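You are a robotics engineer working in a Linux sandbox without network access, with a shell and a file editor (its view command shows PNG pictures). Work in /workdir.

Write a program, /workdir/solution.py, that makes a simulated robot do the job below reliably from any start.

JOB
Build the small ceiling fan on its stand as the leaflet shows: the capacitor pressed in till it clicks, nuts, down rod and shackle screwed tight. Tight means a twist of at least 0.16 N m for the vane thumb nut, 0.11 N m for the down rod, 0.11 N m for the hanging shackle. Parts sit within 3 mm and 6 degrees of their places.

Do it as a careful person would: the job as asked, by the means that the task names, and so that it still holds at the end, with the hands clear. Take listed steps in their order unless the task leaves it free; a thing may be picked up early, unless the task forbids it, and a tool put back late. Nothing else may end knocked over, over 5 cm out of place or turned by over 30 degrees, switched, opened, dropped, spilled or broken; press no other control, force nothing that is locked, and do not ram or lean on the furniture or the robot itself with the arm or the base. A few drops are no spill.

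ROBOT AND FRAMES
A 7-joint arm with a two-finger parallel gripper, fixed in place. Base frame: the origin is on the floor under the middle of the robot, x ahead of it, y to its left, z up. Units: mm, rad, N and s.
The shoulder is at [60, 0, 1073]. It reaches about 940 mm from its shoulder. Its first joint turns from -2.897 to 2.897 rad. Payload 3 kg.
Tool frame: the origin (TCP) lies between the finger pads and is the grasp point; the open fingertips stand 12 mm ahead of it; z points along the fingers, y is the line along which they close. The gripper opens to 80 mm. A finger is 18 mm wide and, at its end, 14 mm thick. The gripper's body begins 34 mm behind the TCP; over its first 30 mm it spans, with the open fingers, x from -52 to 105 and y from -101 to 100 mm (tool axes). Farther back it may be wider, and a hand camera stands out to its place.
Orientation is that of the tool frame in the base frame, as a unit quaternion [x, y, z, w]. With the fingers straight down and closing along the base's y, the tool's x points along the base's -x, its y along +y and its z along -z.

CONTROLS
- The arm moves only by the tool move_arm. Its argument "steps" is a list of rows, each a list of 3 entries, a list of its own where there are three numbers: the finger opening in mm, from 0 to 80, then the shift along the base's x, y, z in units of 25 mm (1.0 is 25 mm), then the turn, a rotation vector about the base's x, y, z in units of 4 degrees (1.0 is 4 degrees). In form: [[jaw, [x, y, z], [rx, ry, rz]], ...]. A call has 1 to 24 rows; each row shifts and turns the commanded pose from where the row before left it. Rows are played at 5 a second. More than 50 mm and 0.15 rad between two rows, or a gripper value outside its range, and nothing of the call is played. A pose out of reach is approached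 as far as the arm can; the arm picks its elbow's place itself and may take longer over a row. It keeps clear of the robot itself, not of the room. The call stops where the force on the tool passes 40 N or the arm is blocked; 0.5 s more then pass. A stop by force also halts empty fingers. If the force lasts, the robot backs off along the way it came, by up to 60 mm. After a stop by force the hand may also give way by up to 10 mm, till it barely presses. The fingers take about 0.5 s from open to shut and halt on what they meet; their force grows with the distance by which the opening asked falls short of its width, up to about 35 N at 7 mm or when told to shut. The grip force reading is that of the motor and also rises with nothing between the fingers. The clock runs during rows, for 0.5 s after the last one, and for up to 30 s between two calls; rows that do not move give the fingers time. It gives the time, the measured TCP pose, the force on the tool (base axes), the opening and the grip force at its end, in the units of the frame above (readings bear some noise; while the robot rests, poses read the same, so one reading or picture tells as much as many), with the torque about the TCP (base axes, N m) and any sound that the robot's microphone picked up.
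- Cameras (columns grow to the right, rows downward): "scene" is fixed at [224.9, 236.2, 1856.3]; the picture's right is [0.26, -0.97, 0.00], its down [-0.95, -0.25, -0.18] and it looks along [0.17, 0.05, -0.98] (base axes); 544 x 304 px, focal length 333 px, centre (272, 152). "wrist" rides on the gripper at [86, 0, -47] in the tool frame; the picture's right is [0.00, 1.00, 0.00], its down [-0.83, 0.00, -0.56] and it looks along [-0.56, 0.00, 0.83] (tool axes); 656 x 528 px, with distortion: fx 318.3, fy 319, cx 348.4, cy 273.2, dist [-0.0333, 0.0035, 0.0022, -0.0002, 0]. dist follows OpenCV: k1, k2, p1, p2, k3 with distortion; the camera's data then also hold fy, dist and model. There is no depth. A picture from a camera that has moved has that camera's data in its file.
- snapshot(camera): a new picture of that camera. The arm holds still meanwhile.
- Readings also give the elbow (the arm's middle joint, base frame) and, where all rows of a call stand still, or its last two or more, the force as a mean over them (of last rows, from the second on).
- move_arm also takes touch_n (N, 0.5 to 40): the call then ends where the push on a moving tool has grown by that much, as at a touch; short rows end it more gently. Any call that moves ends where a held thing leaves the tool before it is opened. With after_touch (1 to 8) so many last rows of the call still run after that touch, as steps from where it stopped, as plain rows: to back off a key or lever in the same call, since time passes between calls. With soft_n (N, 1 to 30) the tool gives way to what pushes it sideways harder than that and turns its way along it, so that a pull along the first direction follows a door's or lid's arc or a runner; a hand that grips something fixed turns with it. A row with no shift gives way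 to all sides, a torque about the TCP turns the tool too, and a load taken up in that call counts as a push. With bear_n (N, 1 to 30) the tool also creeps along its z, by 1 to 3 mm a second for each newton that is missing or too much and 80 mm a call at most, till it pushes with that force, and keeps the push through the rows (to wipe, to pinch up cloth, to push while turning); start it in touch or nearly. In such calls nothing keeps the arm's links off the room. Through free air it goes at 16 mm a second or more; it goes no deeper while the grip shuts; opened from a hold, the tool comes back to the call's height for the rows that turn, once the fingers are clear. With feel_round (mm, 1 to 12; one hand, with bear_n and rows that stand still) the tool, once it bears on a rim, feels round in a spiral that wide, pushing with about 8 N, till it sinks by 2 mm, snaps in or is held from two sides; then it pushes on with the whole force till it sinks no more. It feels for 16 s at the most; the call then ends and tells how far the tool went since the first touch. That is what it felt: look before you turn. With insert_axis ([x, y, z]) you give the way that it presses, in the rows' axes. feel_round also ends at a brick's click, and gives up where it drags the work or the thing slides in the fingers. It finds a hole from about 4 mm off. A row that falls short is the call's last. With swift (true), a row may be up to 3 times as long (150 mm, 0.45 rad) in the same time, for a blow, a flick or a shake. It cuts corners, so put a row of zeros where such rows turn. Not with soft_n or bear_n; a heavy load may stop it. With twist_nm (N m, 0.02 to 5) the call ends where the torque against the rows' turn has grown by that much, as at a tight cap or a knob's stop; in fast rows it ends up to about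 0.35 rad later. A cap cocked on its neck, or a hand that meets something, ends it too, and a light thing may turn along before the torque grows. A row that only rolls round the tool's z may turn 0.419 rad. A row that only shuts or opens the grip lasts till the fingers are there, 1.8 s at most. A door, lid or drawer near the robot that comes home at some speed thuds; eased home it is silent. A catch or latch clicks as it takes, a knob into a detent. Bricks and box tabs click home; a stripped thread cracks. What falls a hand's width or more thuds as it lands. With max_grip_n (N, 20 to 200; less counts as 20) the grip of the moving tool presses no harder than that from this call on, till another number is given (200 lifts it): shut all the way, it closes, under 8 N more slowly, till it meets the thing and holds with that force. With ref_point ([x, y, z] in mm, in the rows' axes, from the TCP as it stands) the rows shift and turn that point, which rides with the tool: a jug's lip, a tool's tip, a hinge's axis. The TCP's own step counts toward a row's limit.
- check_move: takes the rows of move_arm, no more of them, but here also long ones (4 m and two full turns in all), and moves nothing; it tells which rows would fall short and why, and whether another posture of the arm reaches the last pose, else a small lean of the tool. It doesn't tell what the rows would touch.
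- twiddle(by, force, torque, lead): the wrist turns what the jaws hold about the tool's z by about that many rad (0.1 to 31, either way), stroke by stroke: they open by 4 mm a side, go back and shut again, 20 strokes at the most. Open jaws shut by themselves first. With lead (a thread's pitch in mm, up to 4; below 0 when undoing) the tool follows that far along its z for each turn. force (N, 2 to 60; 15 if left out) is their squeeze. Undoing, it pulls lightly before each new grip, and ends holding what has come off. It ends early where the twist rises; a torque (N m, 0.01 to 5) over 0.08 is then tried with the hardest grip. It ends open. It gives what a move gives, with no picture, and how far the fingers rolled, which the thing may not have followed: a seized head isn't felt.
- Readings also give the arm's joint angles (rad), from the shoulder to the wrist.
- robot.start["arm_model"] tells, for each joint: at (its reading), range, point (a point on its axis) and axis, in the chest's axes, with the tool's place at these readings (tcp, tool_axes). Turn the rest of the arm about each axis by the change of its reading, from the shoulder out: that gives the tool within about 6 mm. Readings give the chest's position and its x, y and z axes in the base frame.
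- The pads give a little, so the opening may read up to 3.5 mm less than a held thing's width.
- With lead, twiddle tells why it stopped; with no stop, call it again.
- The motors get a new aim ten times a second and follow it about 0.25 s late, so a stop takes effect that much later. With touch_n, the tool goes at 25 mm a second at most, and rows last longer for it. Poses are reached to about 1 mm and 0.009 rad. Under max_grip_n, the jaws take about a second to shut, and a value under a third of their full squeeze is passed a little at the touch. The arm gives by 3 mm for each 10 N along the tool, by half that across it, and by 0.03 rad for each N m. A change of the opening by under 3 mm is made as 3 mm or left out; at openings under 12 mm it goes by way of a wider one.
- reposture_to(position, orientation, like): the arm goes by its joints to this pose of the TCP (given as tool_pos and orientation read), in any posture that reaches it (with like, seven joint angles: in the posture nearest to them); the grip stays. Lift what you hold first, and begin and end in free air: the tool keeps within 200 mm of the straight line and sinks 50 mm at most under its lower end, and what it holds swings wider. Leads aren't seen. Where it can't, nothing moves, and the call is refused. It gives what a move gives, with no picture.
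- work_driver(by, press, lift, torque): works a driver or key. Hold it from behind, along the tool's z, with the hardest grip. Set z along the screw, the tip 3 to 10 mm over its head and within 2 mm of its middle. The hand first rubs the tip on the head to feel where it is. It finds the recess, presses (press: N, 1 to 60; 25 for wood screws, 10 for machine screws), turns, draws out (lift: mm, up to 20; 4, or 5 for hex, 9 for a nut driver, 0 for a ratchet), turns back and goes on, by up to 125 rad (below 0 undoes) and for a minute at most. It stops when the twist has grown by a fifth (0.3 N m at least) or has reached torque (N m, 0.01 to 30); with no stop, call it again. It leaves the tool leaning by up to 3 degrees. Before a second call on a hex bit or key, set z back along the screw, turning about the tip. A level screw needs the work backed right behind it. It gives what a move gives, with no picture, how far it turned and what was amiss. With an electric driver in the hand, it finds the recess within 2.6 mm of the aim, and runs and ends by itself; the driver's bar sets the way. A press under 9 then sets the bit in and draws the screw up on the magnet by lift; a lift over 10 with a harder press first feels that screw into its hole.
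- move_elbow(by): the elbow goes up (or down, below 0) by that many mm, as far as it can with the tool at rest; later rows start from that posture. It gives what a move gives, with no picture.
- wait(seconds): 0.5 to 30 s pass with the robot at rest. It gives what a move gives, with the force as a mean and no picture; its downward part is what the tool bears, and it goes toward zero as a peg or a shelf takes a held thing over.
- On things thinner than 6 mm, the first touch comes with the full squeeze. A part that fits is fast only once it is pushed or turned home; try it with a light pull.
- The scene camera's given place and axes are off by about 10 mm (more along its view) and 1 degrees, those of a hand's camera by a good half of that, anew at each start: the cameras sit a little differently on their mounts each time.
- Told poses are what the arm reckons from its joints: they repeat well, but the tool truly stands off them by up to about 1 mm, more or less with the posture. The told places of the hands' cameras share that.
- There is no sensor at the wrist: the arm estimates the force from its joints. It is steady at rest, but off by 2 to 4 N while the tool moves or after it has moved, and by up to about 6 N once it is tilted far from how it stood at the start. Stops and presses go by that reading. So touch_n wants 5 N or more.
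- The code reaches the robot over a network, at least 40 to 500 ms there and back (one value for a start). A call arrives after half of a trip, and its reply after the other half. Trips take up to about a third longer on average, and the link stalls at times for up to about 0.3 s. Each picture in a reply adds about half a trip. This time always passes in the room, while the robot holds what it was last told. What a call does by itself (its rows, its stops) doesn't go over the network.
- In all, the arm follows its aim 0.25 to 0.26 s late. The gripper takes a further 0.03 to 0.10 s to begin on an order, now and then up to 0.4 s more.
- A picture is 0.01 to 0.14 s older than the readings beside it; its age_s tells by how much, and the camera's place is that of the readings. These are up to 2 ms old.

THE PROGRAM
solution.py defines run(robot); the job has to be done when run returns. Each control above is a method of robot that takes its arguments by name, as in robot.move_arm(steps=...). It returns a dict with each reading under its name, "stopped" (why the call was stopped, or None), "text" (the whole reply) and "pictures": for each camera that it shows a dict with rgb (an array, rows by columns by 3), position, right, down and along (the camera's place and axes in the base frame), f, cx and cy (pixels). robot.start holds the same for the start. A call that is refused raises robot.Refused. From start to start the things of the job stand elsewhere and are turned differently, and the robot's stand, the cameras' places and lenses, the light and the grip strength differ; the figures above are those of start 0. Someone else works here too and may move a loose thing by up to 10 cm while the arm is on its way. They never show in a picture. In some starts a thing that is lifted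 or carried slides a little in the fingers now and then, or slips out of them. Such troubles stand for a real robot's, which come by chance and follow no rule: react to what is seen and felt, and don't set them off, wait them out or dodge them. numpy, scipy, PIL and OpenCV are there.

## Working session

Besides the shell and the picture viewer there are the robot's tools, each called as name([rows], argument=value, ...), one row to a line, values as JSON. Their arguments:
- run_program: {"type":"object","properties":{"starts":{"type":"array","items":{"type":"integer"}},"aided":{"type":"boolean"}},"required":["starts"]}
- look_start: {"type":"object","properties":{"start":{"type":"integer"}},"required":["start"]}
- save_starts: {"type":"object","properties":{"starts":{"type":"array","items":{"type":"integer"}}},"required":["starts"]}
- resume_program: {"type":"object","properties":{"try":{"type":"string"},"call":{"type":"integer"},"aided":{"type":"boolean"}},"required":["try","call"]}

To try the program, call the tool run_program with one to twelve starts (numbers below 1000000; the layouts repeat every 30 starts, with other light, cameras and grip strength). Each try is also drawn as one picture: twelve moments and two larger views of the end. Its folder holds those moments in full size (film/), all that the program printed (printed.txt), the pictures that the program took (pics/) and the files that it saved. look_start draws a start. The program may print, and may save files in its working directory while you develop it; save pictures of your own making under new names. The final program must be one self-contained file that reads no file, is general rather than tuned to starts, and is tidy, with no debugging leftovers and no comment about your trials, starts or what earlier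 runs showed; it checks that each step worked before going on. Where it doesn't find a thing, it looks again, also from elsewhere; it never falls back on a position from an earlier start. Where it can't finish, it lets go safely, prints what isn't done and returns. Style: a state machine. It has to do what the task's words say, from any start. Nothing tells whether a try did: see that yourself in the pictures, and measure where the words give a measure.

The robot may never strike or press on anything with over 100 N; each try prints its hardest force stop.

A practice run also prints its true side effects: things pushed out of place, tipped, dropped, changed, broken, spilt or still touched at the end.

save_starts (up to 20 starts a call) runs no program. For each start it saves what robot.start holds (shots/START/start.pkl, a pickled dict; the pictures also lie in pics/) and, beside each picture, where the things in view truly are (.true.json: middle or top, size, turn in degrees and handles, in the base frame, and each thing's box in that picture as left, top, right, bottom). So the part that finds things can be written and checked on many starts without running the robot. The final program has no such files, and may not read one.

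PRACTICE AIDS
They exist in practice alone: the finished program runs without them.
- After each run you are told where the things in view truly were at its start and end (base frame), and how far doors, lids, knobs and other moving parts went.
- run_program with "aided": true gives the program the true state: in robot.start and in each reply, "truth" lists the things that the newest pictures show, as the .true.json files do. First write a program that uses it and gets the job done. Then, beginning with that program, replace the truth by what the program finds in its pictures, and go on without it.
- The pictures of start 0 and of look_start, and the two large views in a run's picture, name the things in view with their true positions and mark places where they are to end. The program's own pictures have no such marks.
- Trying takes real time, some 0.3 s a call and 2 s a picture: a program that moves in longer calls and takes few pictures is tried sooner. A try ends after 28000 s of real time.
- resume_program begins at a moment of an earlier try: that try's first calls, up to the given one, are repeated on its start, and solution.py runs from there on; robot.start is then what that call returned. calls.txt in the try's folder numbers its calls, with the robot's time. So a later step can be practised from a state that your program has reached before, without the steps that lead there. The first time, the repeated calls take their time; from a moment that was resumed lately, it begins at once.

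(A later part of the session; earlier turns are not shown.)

View /workdir/view/a.png

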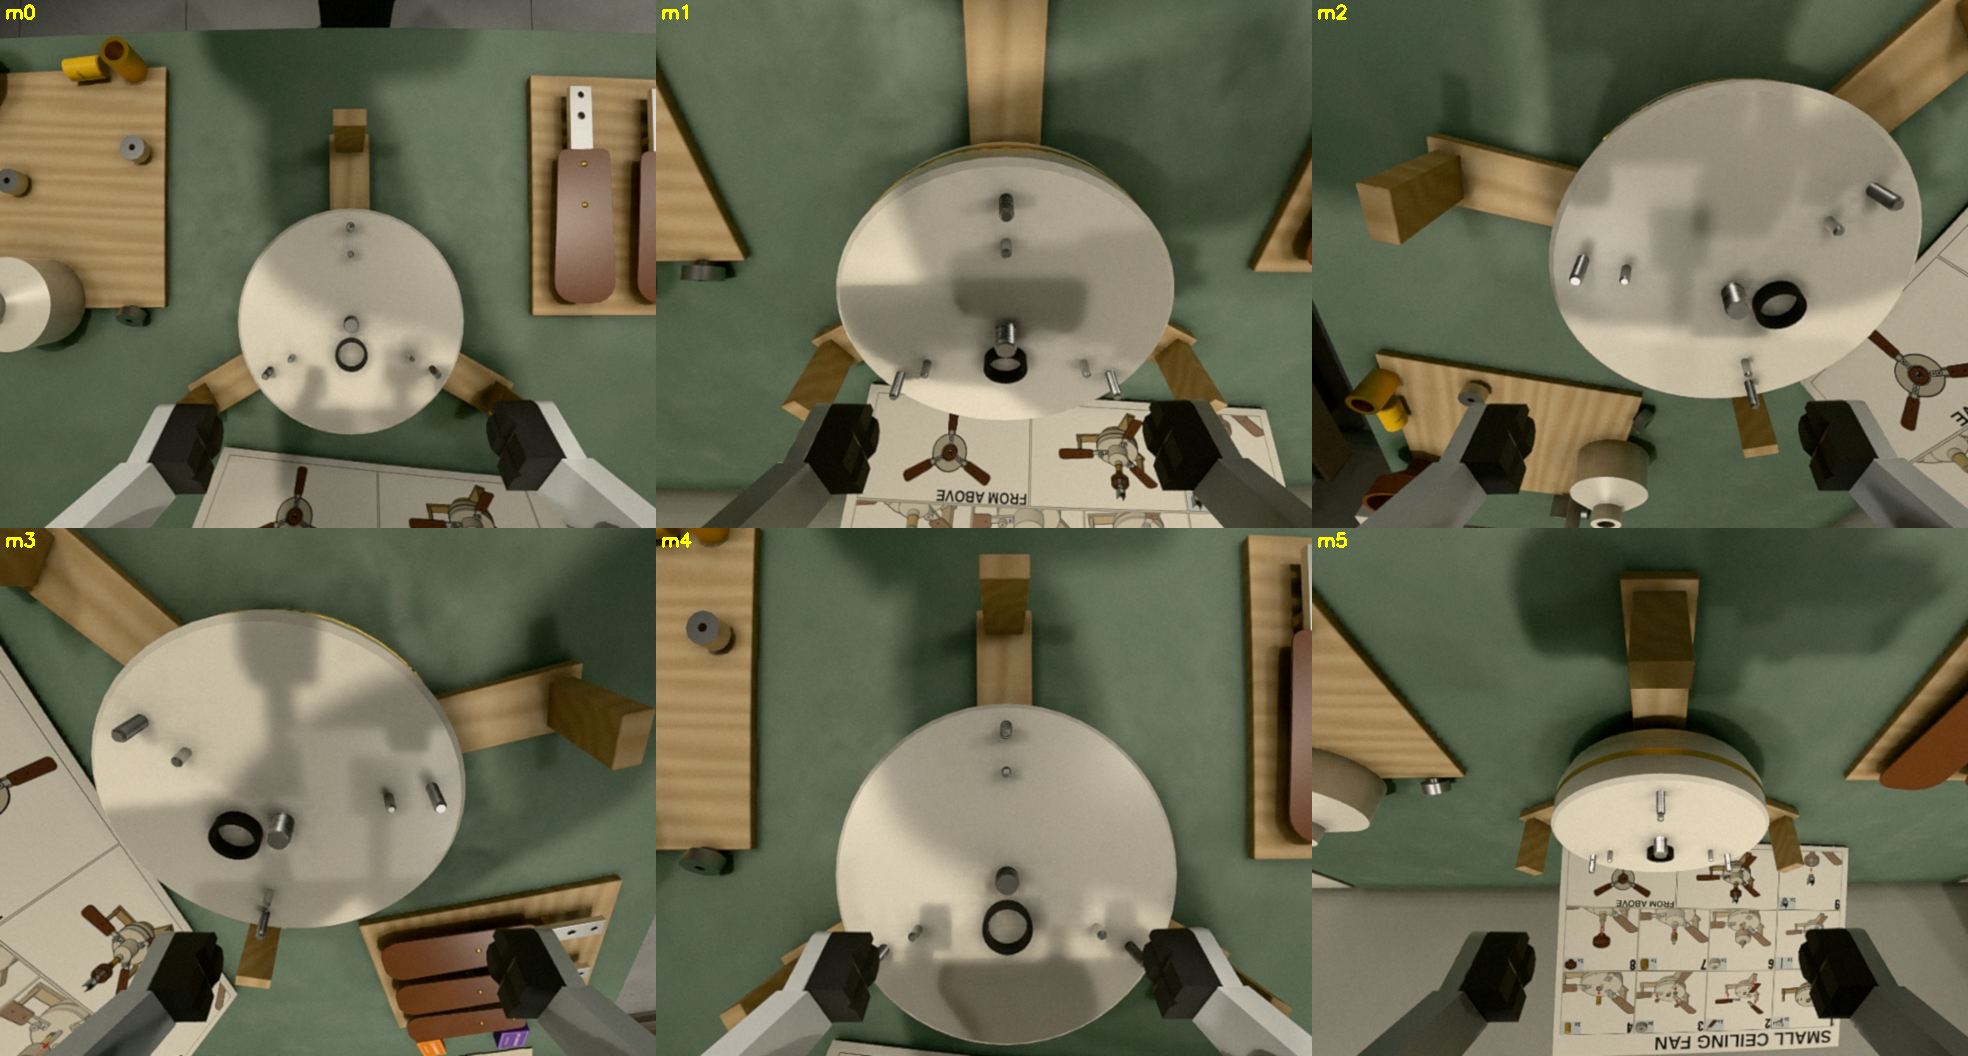

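View /workdir/view/b.png

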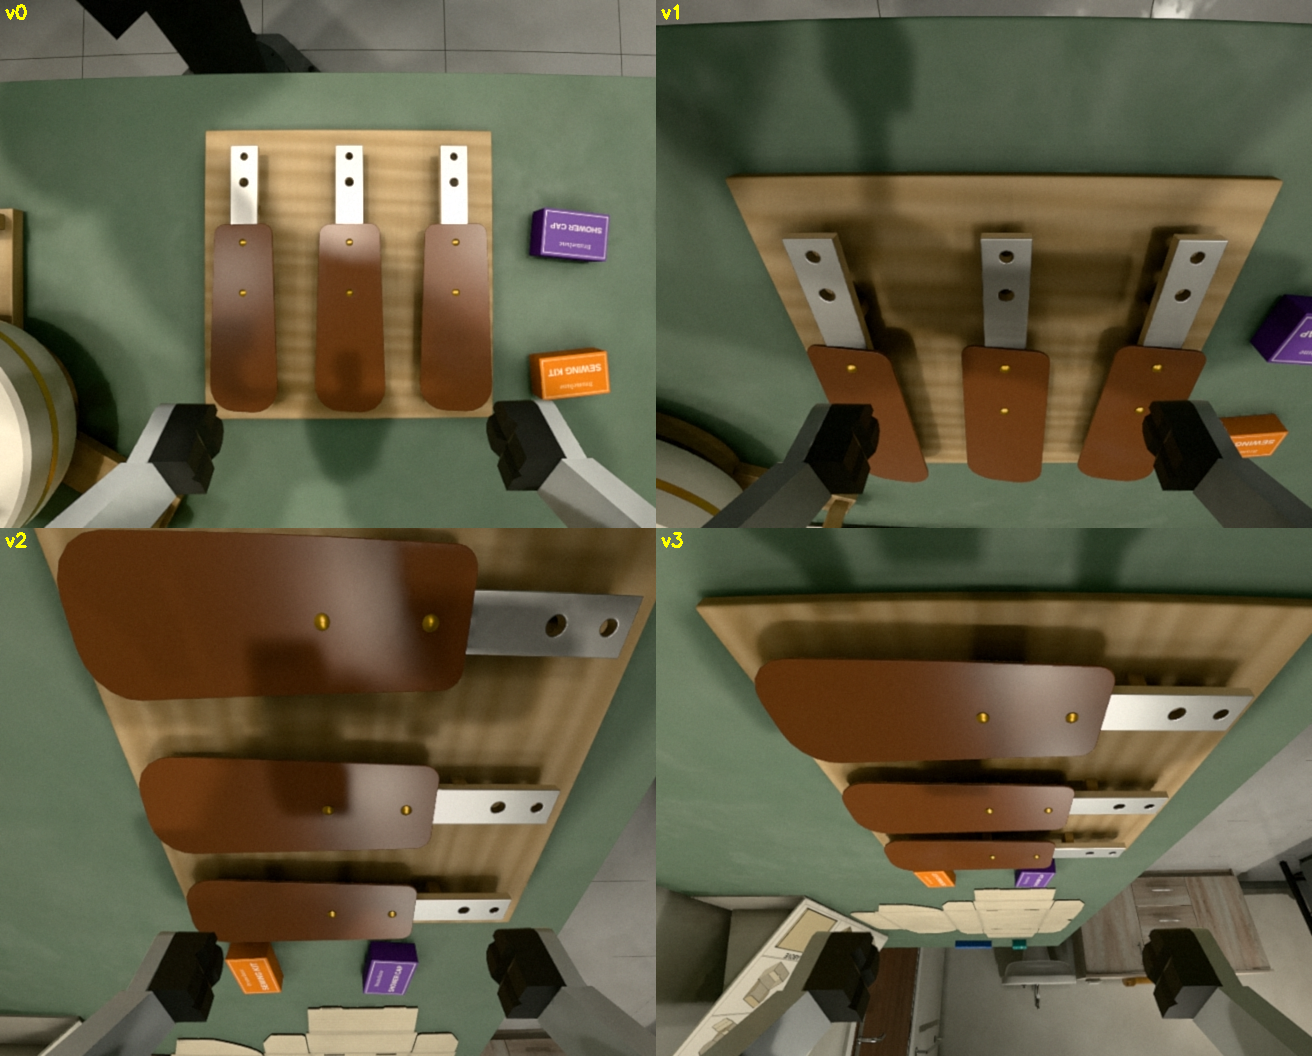

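View /workdir/view/c.png

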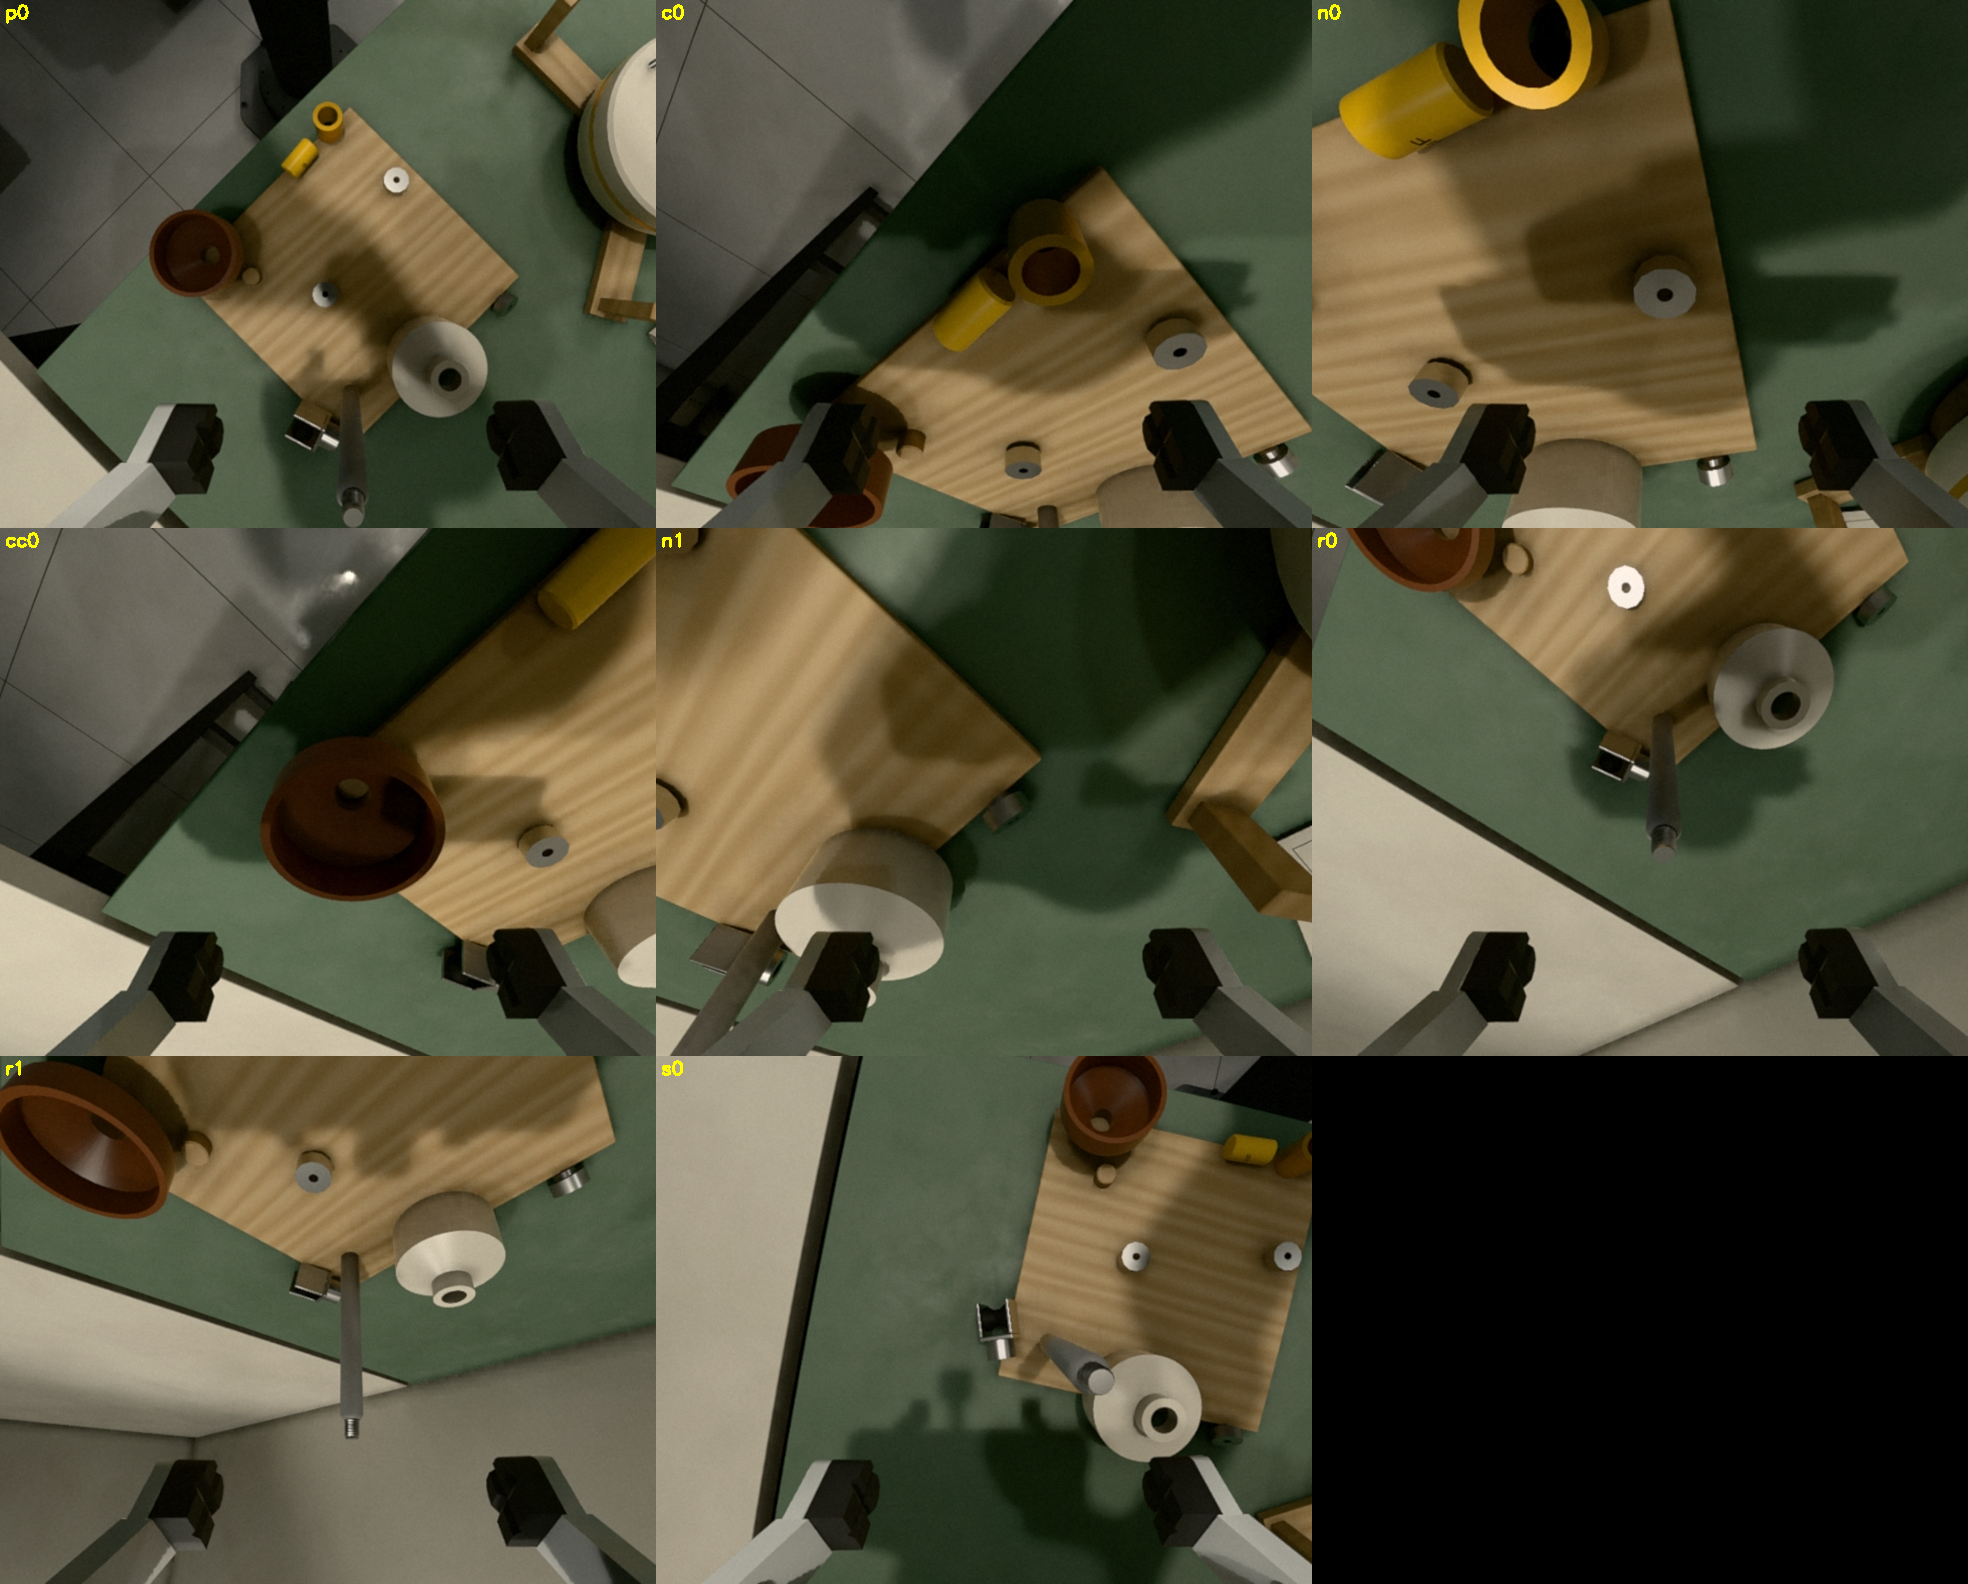

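```bash
cd /workdir; which gcc g++ cc clang; python3 -c "import sys; print(sys.version)"; pip list 2>/dev/null | head -40; python3 - <<'E'
import pickle,glob,numpy as np
from scipy.spatial.transform import Rotation as Rot
np.set_printoptions(precision=4,suppress=True)
def f(o):
    c=o['pictures']['wrist']; R=Rot.from_quat(o['orientation']).as_matrix()
    Rc=np.c_[c['right'],c['down'],c['along']]
    return R.T@(c['position']-np.array(o['tool_pos'])),(R.T@Rc).T.ravel(),c['f'],c['fy'],c['cx'],c['cy'],c['dist'][0]
for n in sorted(glob.glob('runs/006_start0/*.pkl'))[:8]:
    o=pickle.load(open(n,'rb')); print(*f(o),o['orientation'])
for s in range(8):
    o=pickle.load(open(f'shots/{s}/start.pkl','rb')); print(s,*f(o))
E
python3 -c "
import cv2,numpy as np,pickle
ims=[]
for s in range(12):
    d=pickle.load(open(f'shots/{s}/start.pkl','rb'))
    im=d['pictures']['wrist']['rgb'][:,:,::-1].copy()
    cv2.putText(im,str(s),(5,20),0,0.7,(0,255,255),2)
    ims.append(cv2.resize(im,None,fx=.7,fy=.7,interpolation=cv2.INTER_AREA))
cv2.imwrite(f'view/a.png',np.vstack([np.hstack(ims[i:i+4]) for i in range(0,12,4)]))
"
```

```text
3.13.15 (main, Aug  5 2026, 12:25:43) [GCC 15.3.0]which: no gcc in (/usr/local/sbin:/usr/local/bin:/usr/sbin:/usr/bin:/sbin:/bin)
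which: no g++ in (/usr/local/sbin:/usr/local/bin:/usr/sbin:/usr/bin:/sbin:/bin)
which: no cc in (/usr/local/sbin:/usr/local/bin:/usr/sbin:/usr/bin:/sbin:/bin)
which: no clang in (/usr/local/sbin:/usr/local/bin:/usr/sbin:/usr/bin:/sbin:/bin)
Traceback (most recent call last):
  File "<stdin>", line 9, in <module>
  File "<stdin>", line 5, in f
KeyError: 'orientation'
```

View /workdir/view/a.png

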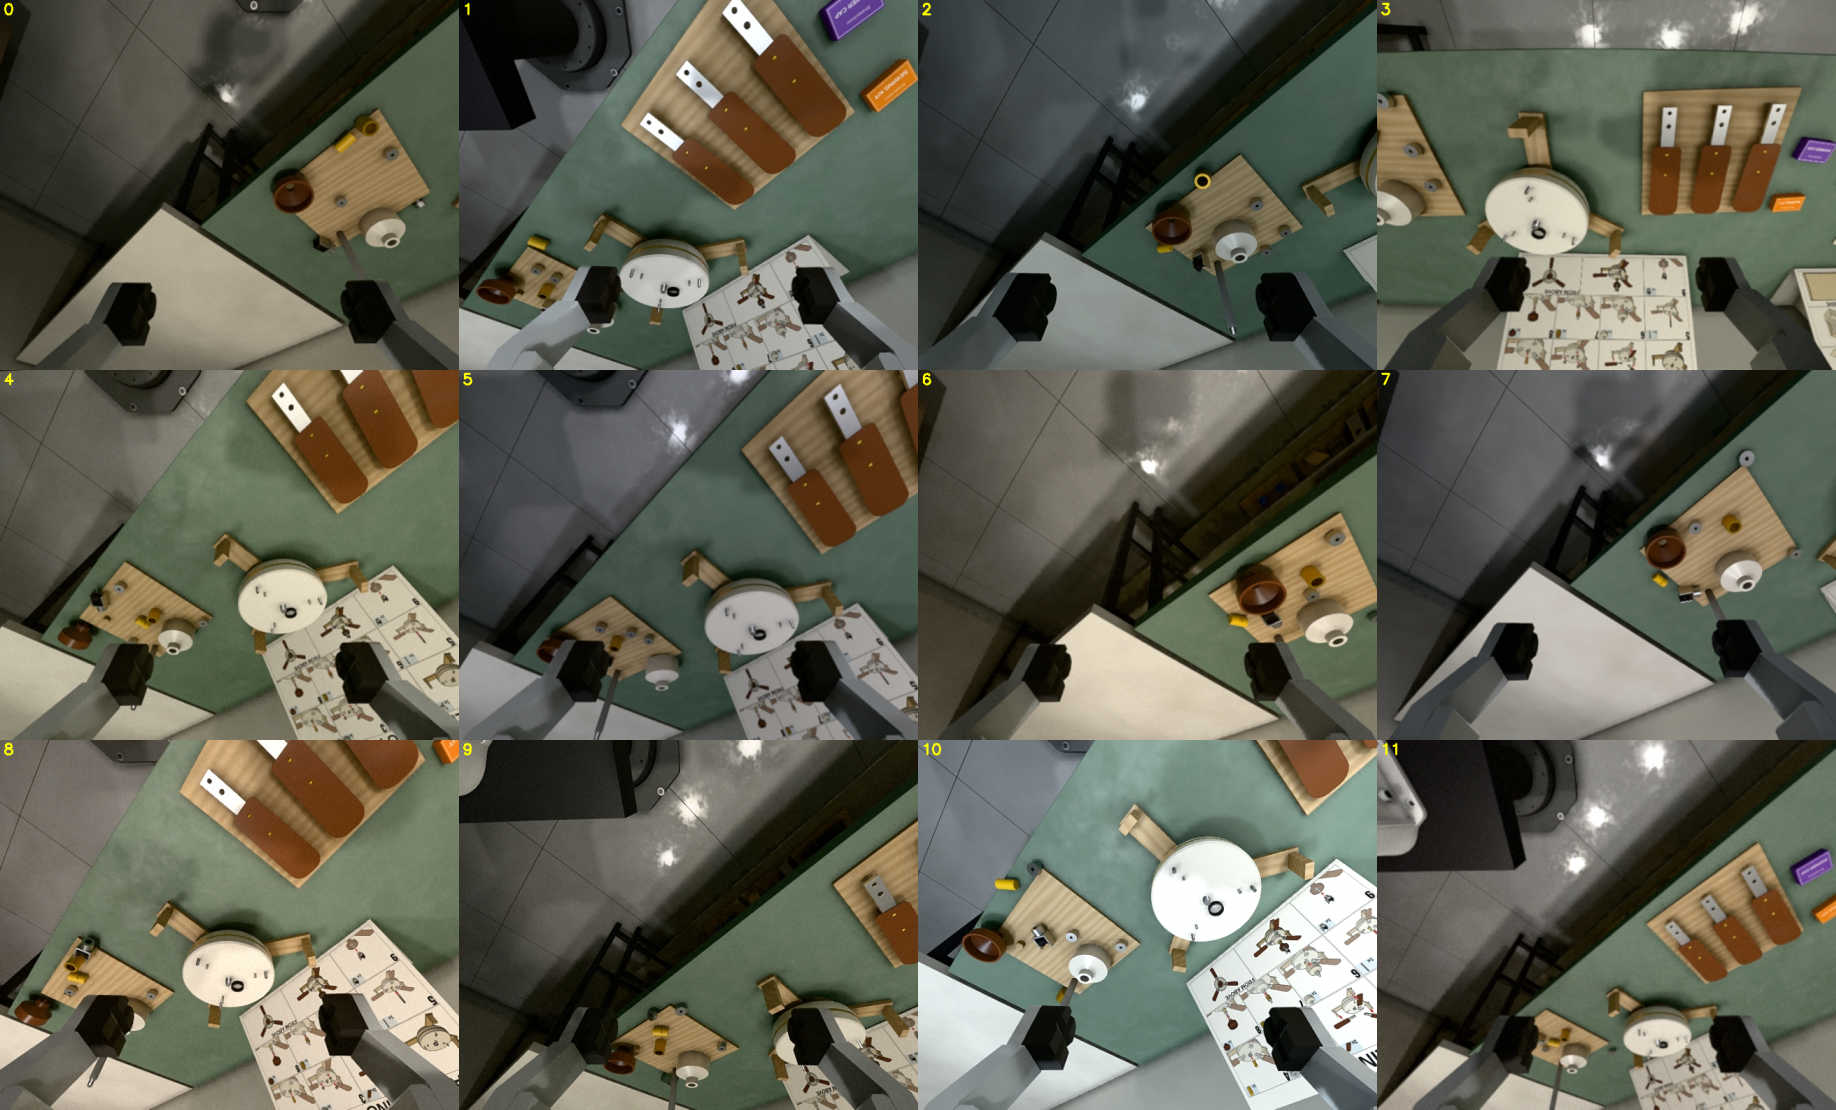

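```bash
cd /workdir; python3 - <<'E'
import pickle,glob,numpy as np
from scipy.spatial.transform import Rotation as Rot
np.set_printoptions(precision=4,suppress=True,linewidth=200)
o=pickle.load(open('runs/006_start0/m0.pkl','rb')); print(o.keys(), o['text'])
def f(o):
    c=o['pictures']['wrist']; R=Rot.from_quat(o['orientation']).as_matrix()
    Rc=np.c_[c['right'],c['down'],c['along']]
    return R.T@(c['position']-np.array(o['tool_pos'])),(R.T@Rc).T.ravel(),c['f'],c['fy'],c['cx'],c['cy'],c['dist'][0]
for s in range(12):
    o=pickle.load(open(f'shots/{s}/start.pkl','rb')); print(s,*f(o))
E
python3 -c "
import importlib.metadata as m
print([d.metadata['Name'] for d in m.distributions()])"; python3 -c "
import numpy as np,time
a=np.random.rand(2000,2000).astype('f4');t=time.time();a@a;print(16/(time.time()-t),'GFlops')"; lscpu | head -20
```

```text
dict_keys(['stopped', 'text', 'taken', 'truth', 'pictures']) taken
0 [ 84.6  -0.2 -47.1] [ 0.0002  1.     -0.001  -0.8271 -0.0004 -0.5621 -0.5621  0.001   0.8271] 318.3 319.0 348.4 273.2 -0.0333
1 [ 87.2  -0.8 -47.2] [-0.0004  1.     -0.0005 -0.8278 -0.0006 -0.561  -0.561   0.0002  0.8278] 318.3 319.0 348.4 273.2 -0.0333
2 [ 84.4054  -0.3837 -47.3675] [ 0.0008  1.     -0.0009 -0.8262  0.0002 -0.5633 -0.5633  0.0013  0.8262] 318.3 319.0 348.4 273.2 -0.0333
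3 [ 86.8018  -0.8264 -47.3   ] [-0.0014  1.     -0.0006 -0.8273 -0.0016 -0.5617 -0.5617 -0.0003  0.8273] 318.3 319.0 348.4 273.2 -0.0333
4 [ 85.095   -1.     -47.4299] [-0.      1.      0.0007 -0.8266  0.0003 -0.5628 -0.5628 -0.0006  0.8266] 318.3 319.0 348.4 273.2 -0.0333
5 [ 85.2973   1.3764 -47.1027] [ 0.0009  1.     -0.0002 -0.827   0.0006 -0.5622 -0.5622  0.0006  0.827 ] 318.3 319.0 348.4 273.2 -0.0333
6 [ 87.2  -1.2 -47.4] [ 0.0019  1.      0.0009 -0.827   0.0022 -0.5622 -0.5622  0.0004  0.827 ] 318.3 319.0 348.4 273.2 -0.0333
7 [ 86.8   0.2 -47.2] [-0.0007  1.     -0.0009 -0.8266 -0.0011 -0.5628 -0.5628  0.0003  0.8266] 318.3 319.0 348.4 273.2 -0.0333
8 [ 84.4   0.2 -47.2] [-0.0008  1.      0.0018 -0.8274  0.0003 -0.5616 -0.5616 -0.002   0.8274] 318.3 319.0 348.4 273.2 -0.0333
9 [ 83.7   0.3 -47.3] [ 0.0013  1.      0.0005 -0.827   0.0013 -0.5622 -0.5622  0.0003  0.827 ] 318.3 319.0 348.4 273.2 -0.0333
10 [ 85.6   1.7 -47.5] [ 0.0007  1.      0.0006 -0.8273  0.0009 -0.5617 -0.5617 -0.0001  0.8273] 318.3 319.0 348.4 273.2 -0.0333
11 [ 86.7  -0.9 -47.5] [ 0.      1.      0.0005 -0.8276  0.0003 -0.5614 -0.5614 -0.0003  0.8276] 318.3 319.0 348.4 273.2 -0.0333
['opencv-python-headless', 'PyOpenGL', 'scipy', 'pillow', 'fsspec', 'numpy', 'absl-py', 'glfw', 'mujoco', 'etils', 'typing_extensions', 'importlib_resources', 'zipp']
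303.12646066426066 GFlopsbash: lscpu: command not found
```

```bash
cd /workdir; python3 - <<'E'
import pickle,glob,re,numpy as np
np.set_printoptions(precision=2,suppress=True,linewidth=200)
from explib import *
for l in open('runs/006_start0/printed.txt'):
    m=re.match(r'(\w+) \[.*?\] \[(.*?)\]',l)
    if not m: continue
    p=np.array(m.group(2).split(),float)
    c=pickle.load(open(f'runs/006_start0/{m.group(1)}.pkl','rb'))['pictures']['wrist']
    R=np.c_[c['right'],c['down'],c['along']]@CAM_R.T
    print(m.group(1),R.T@(c['position']-p),c['age_s'])
E
python3 - <<'E'
import cv2,numpy as np
r='/workdir/runs/006_start0/'
def crop(n,x,y,w=70,s=6):
    im=cv2.imread(r+n+'.png'); im=cv2.copyMakeBorder(im,100,100,100,100,0)[y+100-w//2:y+100+w//2,x+100-w//2:x+100+w//2]
    im=(255*(im/255.)**.7).astype('u1')
    return cv2.resize(im,(420,420),interpolation=cv2.INTER_CUBIC)
rows=[[crop('r1',570,125,60),crop('n0',402,472,60),crop('n1',350,282,70),crop('m1',48,272,70)],
[crop('n0',110,100,190),crop('c0',322,305,120),crop('s0',340,272,90),crop('p0',312,427,80)],
[crop('r1',350,370,60),crop('r1',335,220,100),crop('m2',445,302,110),crop('m3',150,215,120)]]
cv2.imwrite('/workdir/view/a.png',np.vstack([np.hstack(x) for x in rows]))
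E
```

```text
m0 [ 84.97  -1.58 -47.79] 0.082
m1 [ 84.68  -0.79 -47.7 ] 0.093
m2 [ 84.4    0.49 -47.62] 0.091
m3 [ 86.56  -1.11 -47.2 ] 0.106
m4 [ 85.04  -0.93 -48.15] 0.103
m5 [ 84.83  -1.16 -46.5 ] 0.078
v0 [ 84.9   -1.35 -47.08] 0.087
v1 [ 85.04  -1.14 -47.27] 0.107
v2 [ 86.95  -1.15 -47.35] 0.089
v3 [ 86.64  -0.83 -48.3 ] 0.099
p0 [ 84.66   0.09 -48.08] 0.103
c0 [ 84.55  -0.18 -47.38] 0.099
n0 [ 84.59  -0.95 -47.69] 0.107
cc0 [ 84.29   0.12 -47.3 ] 0.089
n1 [ 84.11  -0.09 -47.03] 0.088
r0 [ 84.55  -0.36 -47.6 ] 0.079
r1 [ 84.27  -0.5  -47.05] 0.109
s0 [ 84.96  -1.56 -47.6 ] 0.09
```

View /workdir/view/a.png

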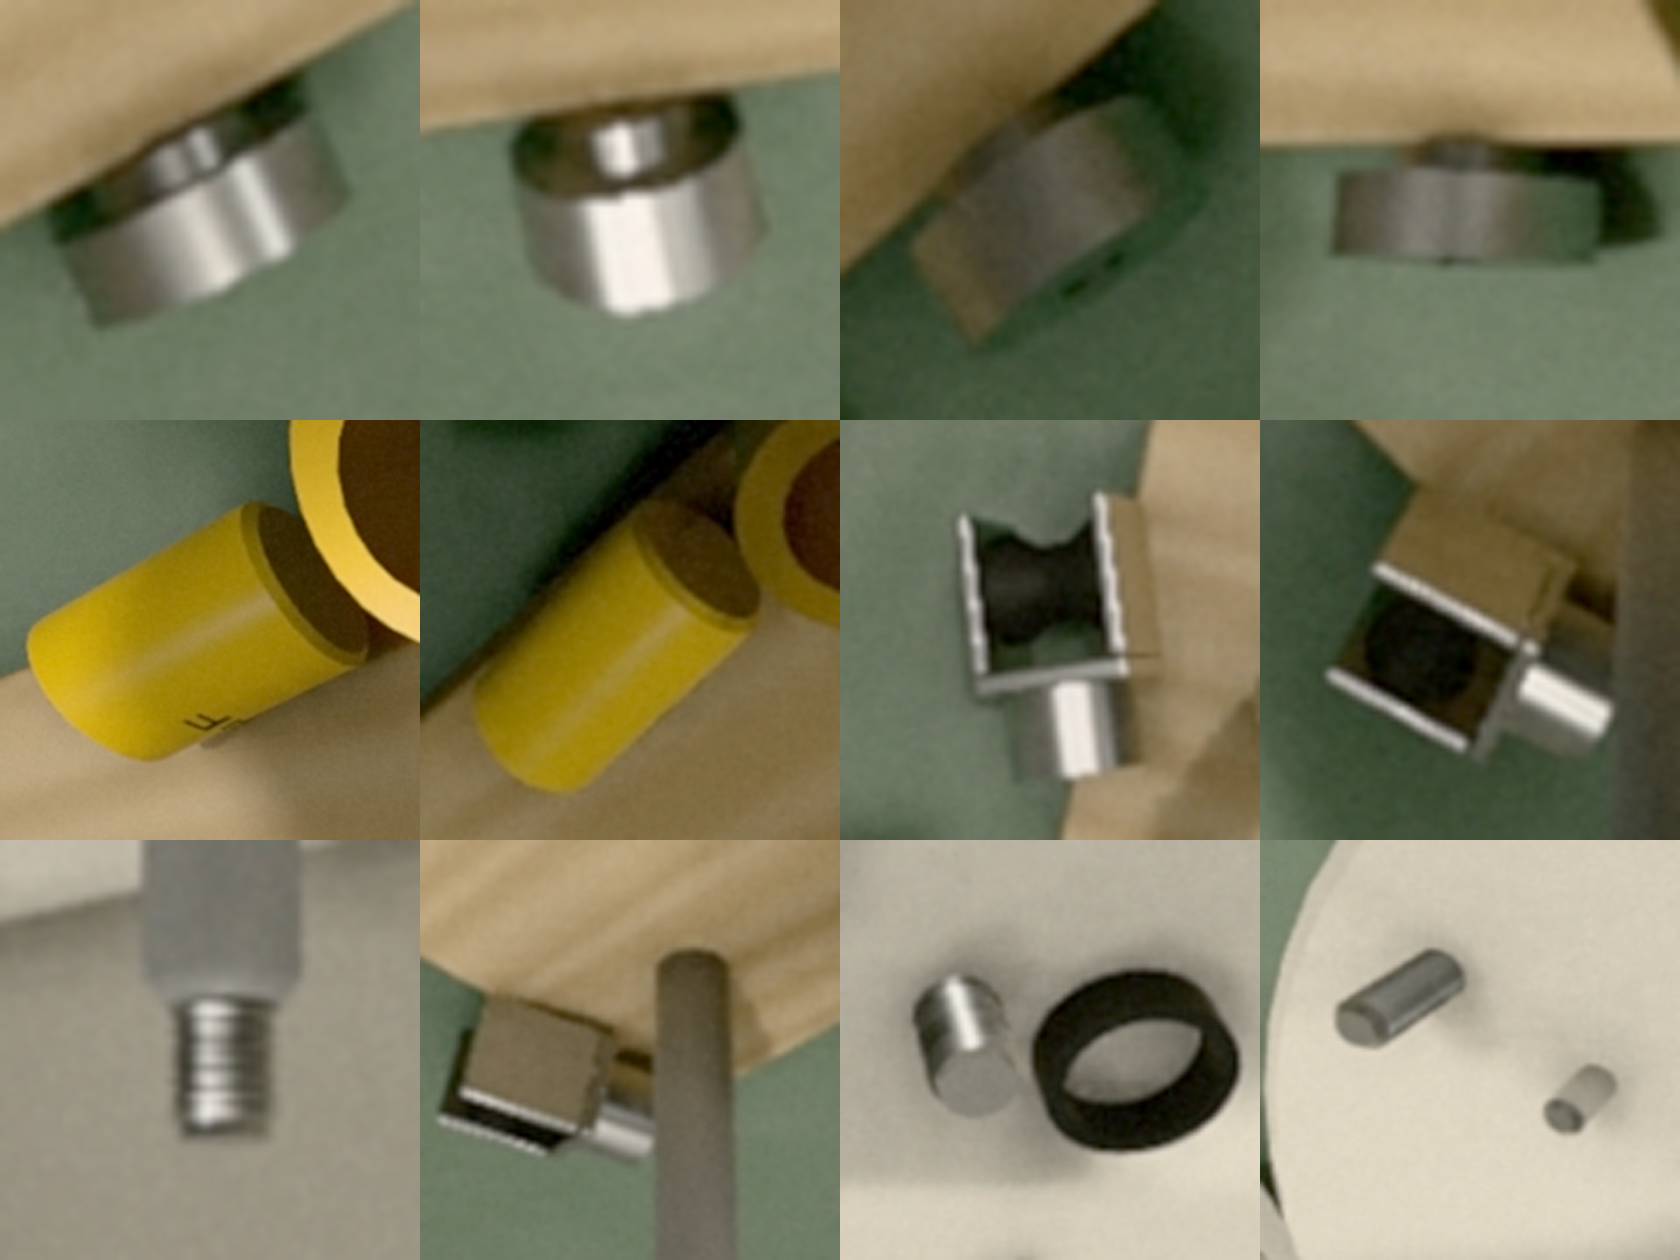

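```bash
mkdir -p /workdir/dev; cd /workdir/dev; cat > geo.py <<'E'
"""offline measuring tools"""
import numpy as np, cv2, pickle
from scipy.spatial.transform import Rotation as Rot
from scipy.optimize import least_squares
np.set_printoptions(precision=2,suppress=True,linewidth=200)
CAM_P=np.array([86.,0,-47]); CAM_R=np.array([[0,1.,0],[-0.8271,0,-0.5621],[-0.5621,0,0.8271]]).T
CAM_R=Rot.from_matrix(CAM_R).as_matrix()
def unit(v): v=np.asarray(v,float); return v/np.linalg.norm(v,axis=-1,keepdims=True)
def rv(w): return Rot.from_rotvec(w).as_matrix()
def T(p=(0,0,0),R=None):
    M=np.eye(4); M[:3,3]=p
    if R is not None: M[:3,:3]=R
    return M
def Rz(d): return rv([0,0,np.radians(d)])
def Rx(d): return rv([np.radians(d),0,0])
def Ry(d): return rv([0,np.radians(d),0])
def ap(M,P): return P@M[:3,:3].T+M[:3,3]
inv=np.linalg.inv
def polysdf(poly,Q):
    a=np.asarray(poly,float); b=np.roll(a,-1,0); e=b-a
    w=Q[...,None,:]-a; t=np.clip((w*e).sum(-1)/(e*e).sum(-1).clip(1e-9),0,1)
    d=np.sqrt((((w-t[...,None]*e))**2).sum(-1).min(-1))
    y=Q[...,None,1]; c=((a[:,1]>y)!=(b[:,1]>y))&(w[...,0]<e[:,0]*w[...,1]/np.where(e[:,1]==0,1e-9,e[:,1]))
    return np.where(c.sum(-1)%2==1,-d,d)
class Lathe:
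    def __init__(s,prof,M=None,n=36):
        s.prof=np.array(prof,float); s.M=np.eye(4) if M is None else M; s.n=n
        s.poly=s.prof.copy(); s.poly[s.poly[:,0]==0,0]=-50
        z=s.prof[:,1]; s.c=np.array([0,0,(z.min()+z.max())/2]); s.rad=np.hypot(s.prof[:,0].max(),np.ptp(z)/2)
    def sdf(s,P): return polysdf(s.poly,np.stack([np.hypot(P[...,0],P[...,1]),P[...,2]],-1))
    def edges(s,c):
        P=[];D=[]; ph=np.arange(s.n)*2*np.pi/s.n+.03; pc=np.arctan2(c[1],c[0]); rho=np.hypot(c[0],c[1])
        for (r,z),(r2,z2) in zip(s.prof,np.roll(s.prof,-1,0)):
            if r>0: P.append(np.c_[r*np.cos(ph),r*np.sin(ph),np.full(s.n,z)]); D.append(np.c_[-np.sin(ph),np.cos(ph),0*ph])
            nr,nz=z2-z,r-r2
            if nr>1e-6 and r>0 and r2>0:
                k=(r-nz*(c[2]-z)/nr)/rho; t=(np.arange(8)+.5)/8
                for sg in(1,-1):
                    f=pc+sg*np.arccos(np.clip(k,-1,1)); rr=r+(r2-r)*t
                    Q=np.c_[rr*np.cos(f),rr*np.sin(f),z+(z2-z)*t]
                    P.append(Q); D.append(np.tile(unit([(r2-r)*np.cos(f),(r2-r)*np.sin(f),z2-z]),(8,1))*(abs(k)<1))
        return np.vstack(P),np.vstack(D)
class Prism:
    def __init__(s,poly,z0,z1,M=None,n=8,vert=True):
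        s.poly=np.array(poly,float); s.z=(z0,z1); s.M=np.eye(4) if M is None else M; s.n=n; s.vert=vert
        s.c=np.r_[(s.poly.min(0)+s.poly.max(0))/2,(z0+z1)/2]; s.rad=np.linalg.norm(np.r_[np.ptp(s.poly,axis=0),z1-z0])/2
    def sdf(s,P): return np.maximum(polysdf(s.poly,P[...,:2]),np.maximum(s.z[0]-P[...,2],P[...,2]-s.z[1]))
    def edges(s,c):
        P=[];D=[]; t=((np.arange(s.n)+.5)/s.n)[:,None]
        for a,b in zip(s.poly,np.roll(s.poly,-1,0)):
            L=[(np.r_[a,z],np.r_[b,z]) for z in s.z]+([(np.r_[a,s.z[0]],np.r_[a,s.z[1]])] if s.vert else [])
            for p,q in L: P.append(p+(q-p)*t); D.append(np.tile(unit(q-p),(s.n,1)))
        return np.vstack(P),np.vstack(D)
def box(x0,x1,y0,y1,z0,z1,M=None,n=8): return Prism([(x0,y0),(x1,y0),(x1,y1),(x0,y1)],z0,z1,M,n)
def cyl(r,z0,z1,M=None,n=24): return Lathe([(0,z0),(r,z0),(r,z1),(0,z1)],M,n)
def edges(prims,M,c):
    P=[];D=[]
    for q in prims:
        A=M@q.M; p,d=q.edges(ap(inv(A),c)); P.append(ap(A,p)); D.append(d@A[:3,:3].T)
    return np.vstack(P),np.vstack(D)
def visible(P,c,objs):
    ok=np.ones(len(P),bool); d=unit(c-P); L=np.linalg.norm(c-P,axis=1)
    for prims,M in objs:
        for q in prims:
            A=inv(M@q.M); p=ap(A,P); e=d@A[:3,:3].T
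            b=((q.c-p)*e).sum(1); h=q.rad**2-((q.c-p)**2).sum(1)+b*b
            i=np.flatnonzero(ok&(h>0)); h=np.sqrt(h[i]); t0=np.maximum(b[i]-h,.3); t1=np.minimum(b[i]+h,L[i]); k=t1>t0; i=i[k]
            t=t0[k,None]+(t1-t0)[k,None]*np.linspace(0,1,40)**1.5
            if len(i): ok[i[(q.sdf(p[i,None]+t[...,None]*e[i,None])<-.12).any(1)]]=False
    return ok
class View:
    def __init__(s,pic,jaw=80,name=''):
        if isinstance(pic,str): name=pic.split('/')[-1][:-4]; o=pickle.load(open(pic,'rb')); s.truth=o.get('truth'); pic=o['pictures']['wrist']
        s.name=name; s.rgb=pic['rgb']; s.pic=pic; s.jaw=jaw
        s.told=T(pic['position'],Rot.from_matrix(np.c_[pic['right'],pic['down'],pic['along']]).as_matrix())
        s.tool=s.told@inv(T(CAM_P,CAM_R))
        s.img=cv2.GaussianBlur(np.sqrt(s.rgb.astype('f4')+8),(0,0),.6)
    def cam(s,he): return s.told@T(he[:3],rv(np.radians(he[3:6])))
    def proj(s,P,he):
        Q=ap(inv(s.cam(he)),P); p=s.pic; x=Q[:,0]/Q[:,2].clip(1); y=Q[:,1]/Q[:,2].clip(1); k1,k2,p1,p2,_=p['dist']; r=(x*x+y*y).clip(0,4); g=1+k1*r+k2*r*r
        e=np.r_[he[6:],0,0,0,0]
        return np.c_[p['cx']+e[1]+p['f']*(1+e[0]/100)*(x*g+2*p1*x*y+p2*(r+2*x*x)),p['cy']+e[2]+p['fy']*(1+e[0]/100)*(y*g+p1*(r+2*y*y)+2*p2*x*y)]
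    def ray(s,uv,he):
        p=s.pic; K=np.array([[p['f'],0,p['cx']],[0,p['fy'],p['cy']],[0,0,1]]); x=cv2.undistortPoints(np.array(uv,float).reshape(-1,1,2),K,np.array(p['dist']))[:,0]
        C=s.cam(he); return C[:3,3],unit(np.c_[x,np.ones(len(x))]@C[:3,:3].T)
    def hit(s,uv,z,he):
        c,d=s.ray(uv,he); return c+d*((z-c[2])/d[:,2])[:,None]
    def find(s,uv,n,L):
        t=np.arange(-L-1,L+1.01,.5); tg=n[:,::-1]*[1,-1]
        G=sum(cv2.remap(s.img,(uv[:,None]+t[:,None]*n[:,None]+k*tg[:,None]).astype('f4'),None,cv2.INTER_LINEAR) for k in(-1,0,1))/3
        g=np.linalg.norm(G[:,2:]-G[:,:-2],axis=2); t=t[1:-1]
        pk=(g[:,1:-1]>g[:,2:])&(g[:,1:-1]>=g[:,:-2])
        sc=pk*np.minimum(g[:,1:-1],1.0)*np.exp(-.5*(t[1:-1]/(L*.6))**2); j=sc.argmax(1)+1; i=np.arange(len(j))
        a,b,c=g[i,j-1],g[i,j],g[i,j+1]; off=t[j]+.25*(a-c)/np.minimum(a-2*b+c,-1e-6)
        return uv+off[:,None]*n,np.where(sc.max(1)>0,np.clip((b-.15)/.5,0,1),0)
def fingers(jaw):
    return [box(-11,11,s*(jaw/2-2) if s>0 else -(jaw/2+17),(jaw/2+17) if s>0 else -(jaw/2-2),-14,15) for s in(1,-1)]+[box(-14,14,(jaw/2) if s>0 else -(jaw/2+30),(jaw/2+30) if s>0 else -jaw/2,-40,-5) for s in(1,-1)]
def fit(views,build,x,free,Ls=(8,5,3,2,2),mask=True,prior=None,verbose=True):
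    """build(x,view)-> he, [(prims,M)...] ; x dict"""
    x=dict(x)
    for L in Ls:
        obs=[]
        for v in views:
            he,objs=build(x,v); c=v.cam(he)[:3,3]
            P,D=map(np.vstack,zip(*[edges(p,M,c) for p,M in objs]))
            ok=visible(P,c,objs+([(fingers(v.jaw),v.tool)] if mask else []))&(np.linalg.norm(D,axis=1)>.5)
            uv=v.proj(P,he); t=v.proj(P+D*.1,he)-uv; ok&=(uv>5).all(1)&(uv<[650,522]).all(1)&(np.linalg.norm(t,axis=1)>1e-3)
            i=np.flatnonzero(ok)
            if len(i)<3: continue
            n=unit(t[i])[:,::-1]*[1,-1]; q,w=v.find(uv[i],n,L); obs.append((v,i,n,q,w))
        def res(y):
            xx=dict(x); xx.update(zip(free,y)); R=[]
            for v,i,n,q,w in obs:
                he,objs=build(xx,v); c=v.cam(he)[:3,3]
                P=np.vstack([edges(p,M,c)[0] for p,M in objs])[i]
                R.append(((v.proj(P,he)-q)*n).sum(1)*w)
            if prior: R.append(prior(xx))
            return np.concatenate(R)
        y=np.array([x[k] for k in free],float)
        r0=res(y); J=np.stack([(res(y+np.eye(len(y))[k]*.01)-r0)/.01 for k in range(len(y))],1); d=0*y
        for it in range(12):
            r=r0+J@d; w=1/(1+(r/(L*.2))**2); H=J.T@(J*w[:,None])+np.eye(len(y))*1e-2; d=-np.linalg.solve(H,J.T@(w*r0))
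        x.update(zip(free,y+d))
    sd=np.sqrt(np.diag(inv(H)))*.5
    if verbose: print('medres %.2f n %d'%(np.median(abs(r[r!=0])),len(r)),' '.join(f'{k}={x[k]:.2f}({s:.2f})' for k,s in zip(free,sd)))
    return x
def draw(v,he,objs,S=2,crop=True,size=None,mask=True):
    c=v.cam(he)[:3,3]; P,D=map(np.vstack,zip(*[edges(p,M,c) for p,M in objs]))
    ok=visible(P,c,objs+([(fingers(v.jaw),v.tool)] if mask else []))&(np.linalg.norm(D,axis=1)>.5); uv=v.proj(P[ok],he)
    im=(255*(v.rgb[:,:,::-1]/255.)**.7).astype('u1'); o=np.zeros(2)
    if crop and len(uv):
        u=uv.clip(0,[655,527]); m=((u.min(0)+u.max(0))/2).astype(int); h=int(np.ptp(u,axis=0).max()/2*1.1+8)
        im=cv2.copyMakeBorder(im,h,h,h,h,0)[m[1]:m[1]+2*h,m[0]:m[0]+2*h]; o=m-h; S=size/(2*h)
    im=cv2.resize(im,(size,size) if crop else None,fx=S,fy=S,interpolation=cv2.INTER_CUBIC)
    for p in (uv-o+.5)*S-.5:
        if abs(p).max()<5000: cv2.circle(im,tuple((p*16).astype(int).tolist()),16,(255,0,255),-1,cv2.LINE_AA,4)
    cv2.putText(im,v.name,(4,16),0,.5,(0,255,255),1); return im
def sheet(ims,cols,f='/workdir/view/a.png'):
    ims=list(ims)
    while len(ims)%cols: ims.append(np.zeros_like(ims[0]))
    cv2.imwrite(f,np.vstack([np.hstack(ims[i:i+cols]) for i in range(0,len(ims),cols)]))
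def tri(obs,he):
    A=np.zeros((3,3));b=np.zeros(3)
    for v,uv in obs:
        c,d=v.ray(uv,he); Pm=np.eye(3)-np.outer(d[0],d[0]); A+=Pm; b+=Pm@c
    return np.linalg.solve(A,b)
E
cat > m1.py <<'E'
from geo import *
r='../runs/006_start0/'
V=[View(r+f'm{i}.pkl') for i in range(6)]
# hand picked stud tips: A (toward robot), B(left in m0), C(right), centre stud
O={'A':[(0,(351,227)),(1,(350,214)),(2,(264,281)),(3,(441,277)),(4,(350,201))],
   'B':[(0,(266,374)),(1,(237,397)),(2,(442,403)),(3,(119,205))],
   'C':[(0,(437,374)),(1,(463,397)),(2,(584,203)),(3,(261,405))],
   'O':[(0,(351,325)),(1,(350,347)),(2,(426,309)),(3,(279,312)),(4,(351,353))]}
def res(x):
    he=x[:6]; R=[]
    for k,(n,o) in enumerate(O.items()):
        for i,uv in o: R+=list(V[i].proj(x[None,6+3*k:9+3*k],he)[0]-uv)
    return np.r_[R,he*.05]
x0=np.r_[np.zeros(6),np.concatenate([tri([(V[i],uv) for i,uv in o],np.zeros(6)) for o in O.values()])]
s=least_squares(res,x0,loss='soft_l1'); print(s.x[:6],s.x[6:].reshape(-1,3),s.fun)
P=s.x[6:].reshape(-1,3); print(np.linalg.norm(P[:3]-P[3],axis=1))
E
python3 m1.py
```

```text
[-2.2  -3.9  10.75  0.23  0.11  1.17] [[422.29 392.7  826.9 ]
 [545.6  423.79 826.23]
 [456.17 515.5  827.  ]
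 [474.29 443.95 824.94]] [-0.52  0.02 -0.13  0.07  0.79 -0.73 -0.05  0.59 -0.75 -1.47  0.47  0.83 -0.21 -2.14  0.13  1.22  0.12  0.11  0.21 -0.28 -1.74 -3.04  0.22 -0.01 -0.21  3.74  0.67 -0.36 -0.11  0.18 -0.36  0.17  0.5
 -0.48  0.19  2.26 -0.11 -0.2   0.54  0.01  0.01  0.06]
[73.03 74.12 73.84]
```

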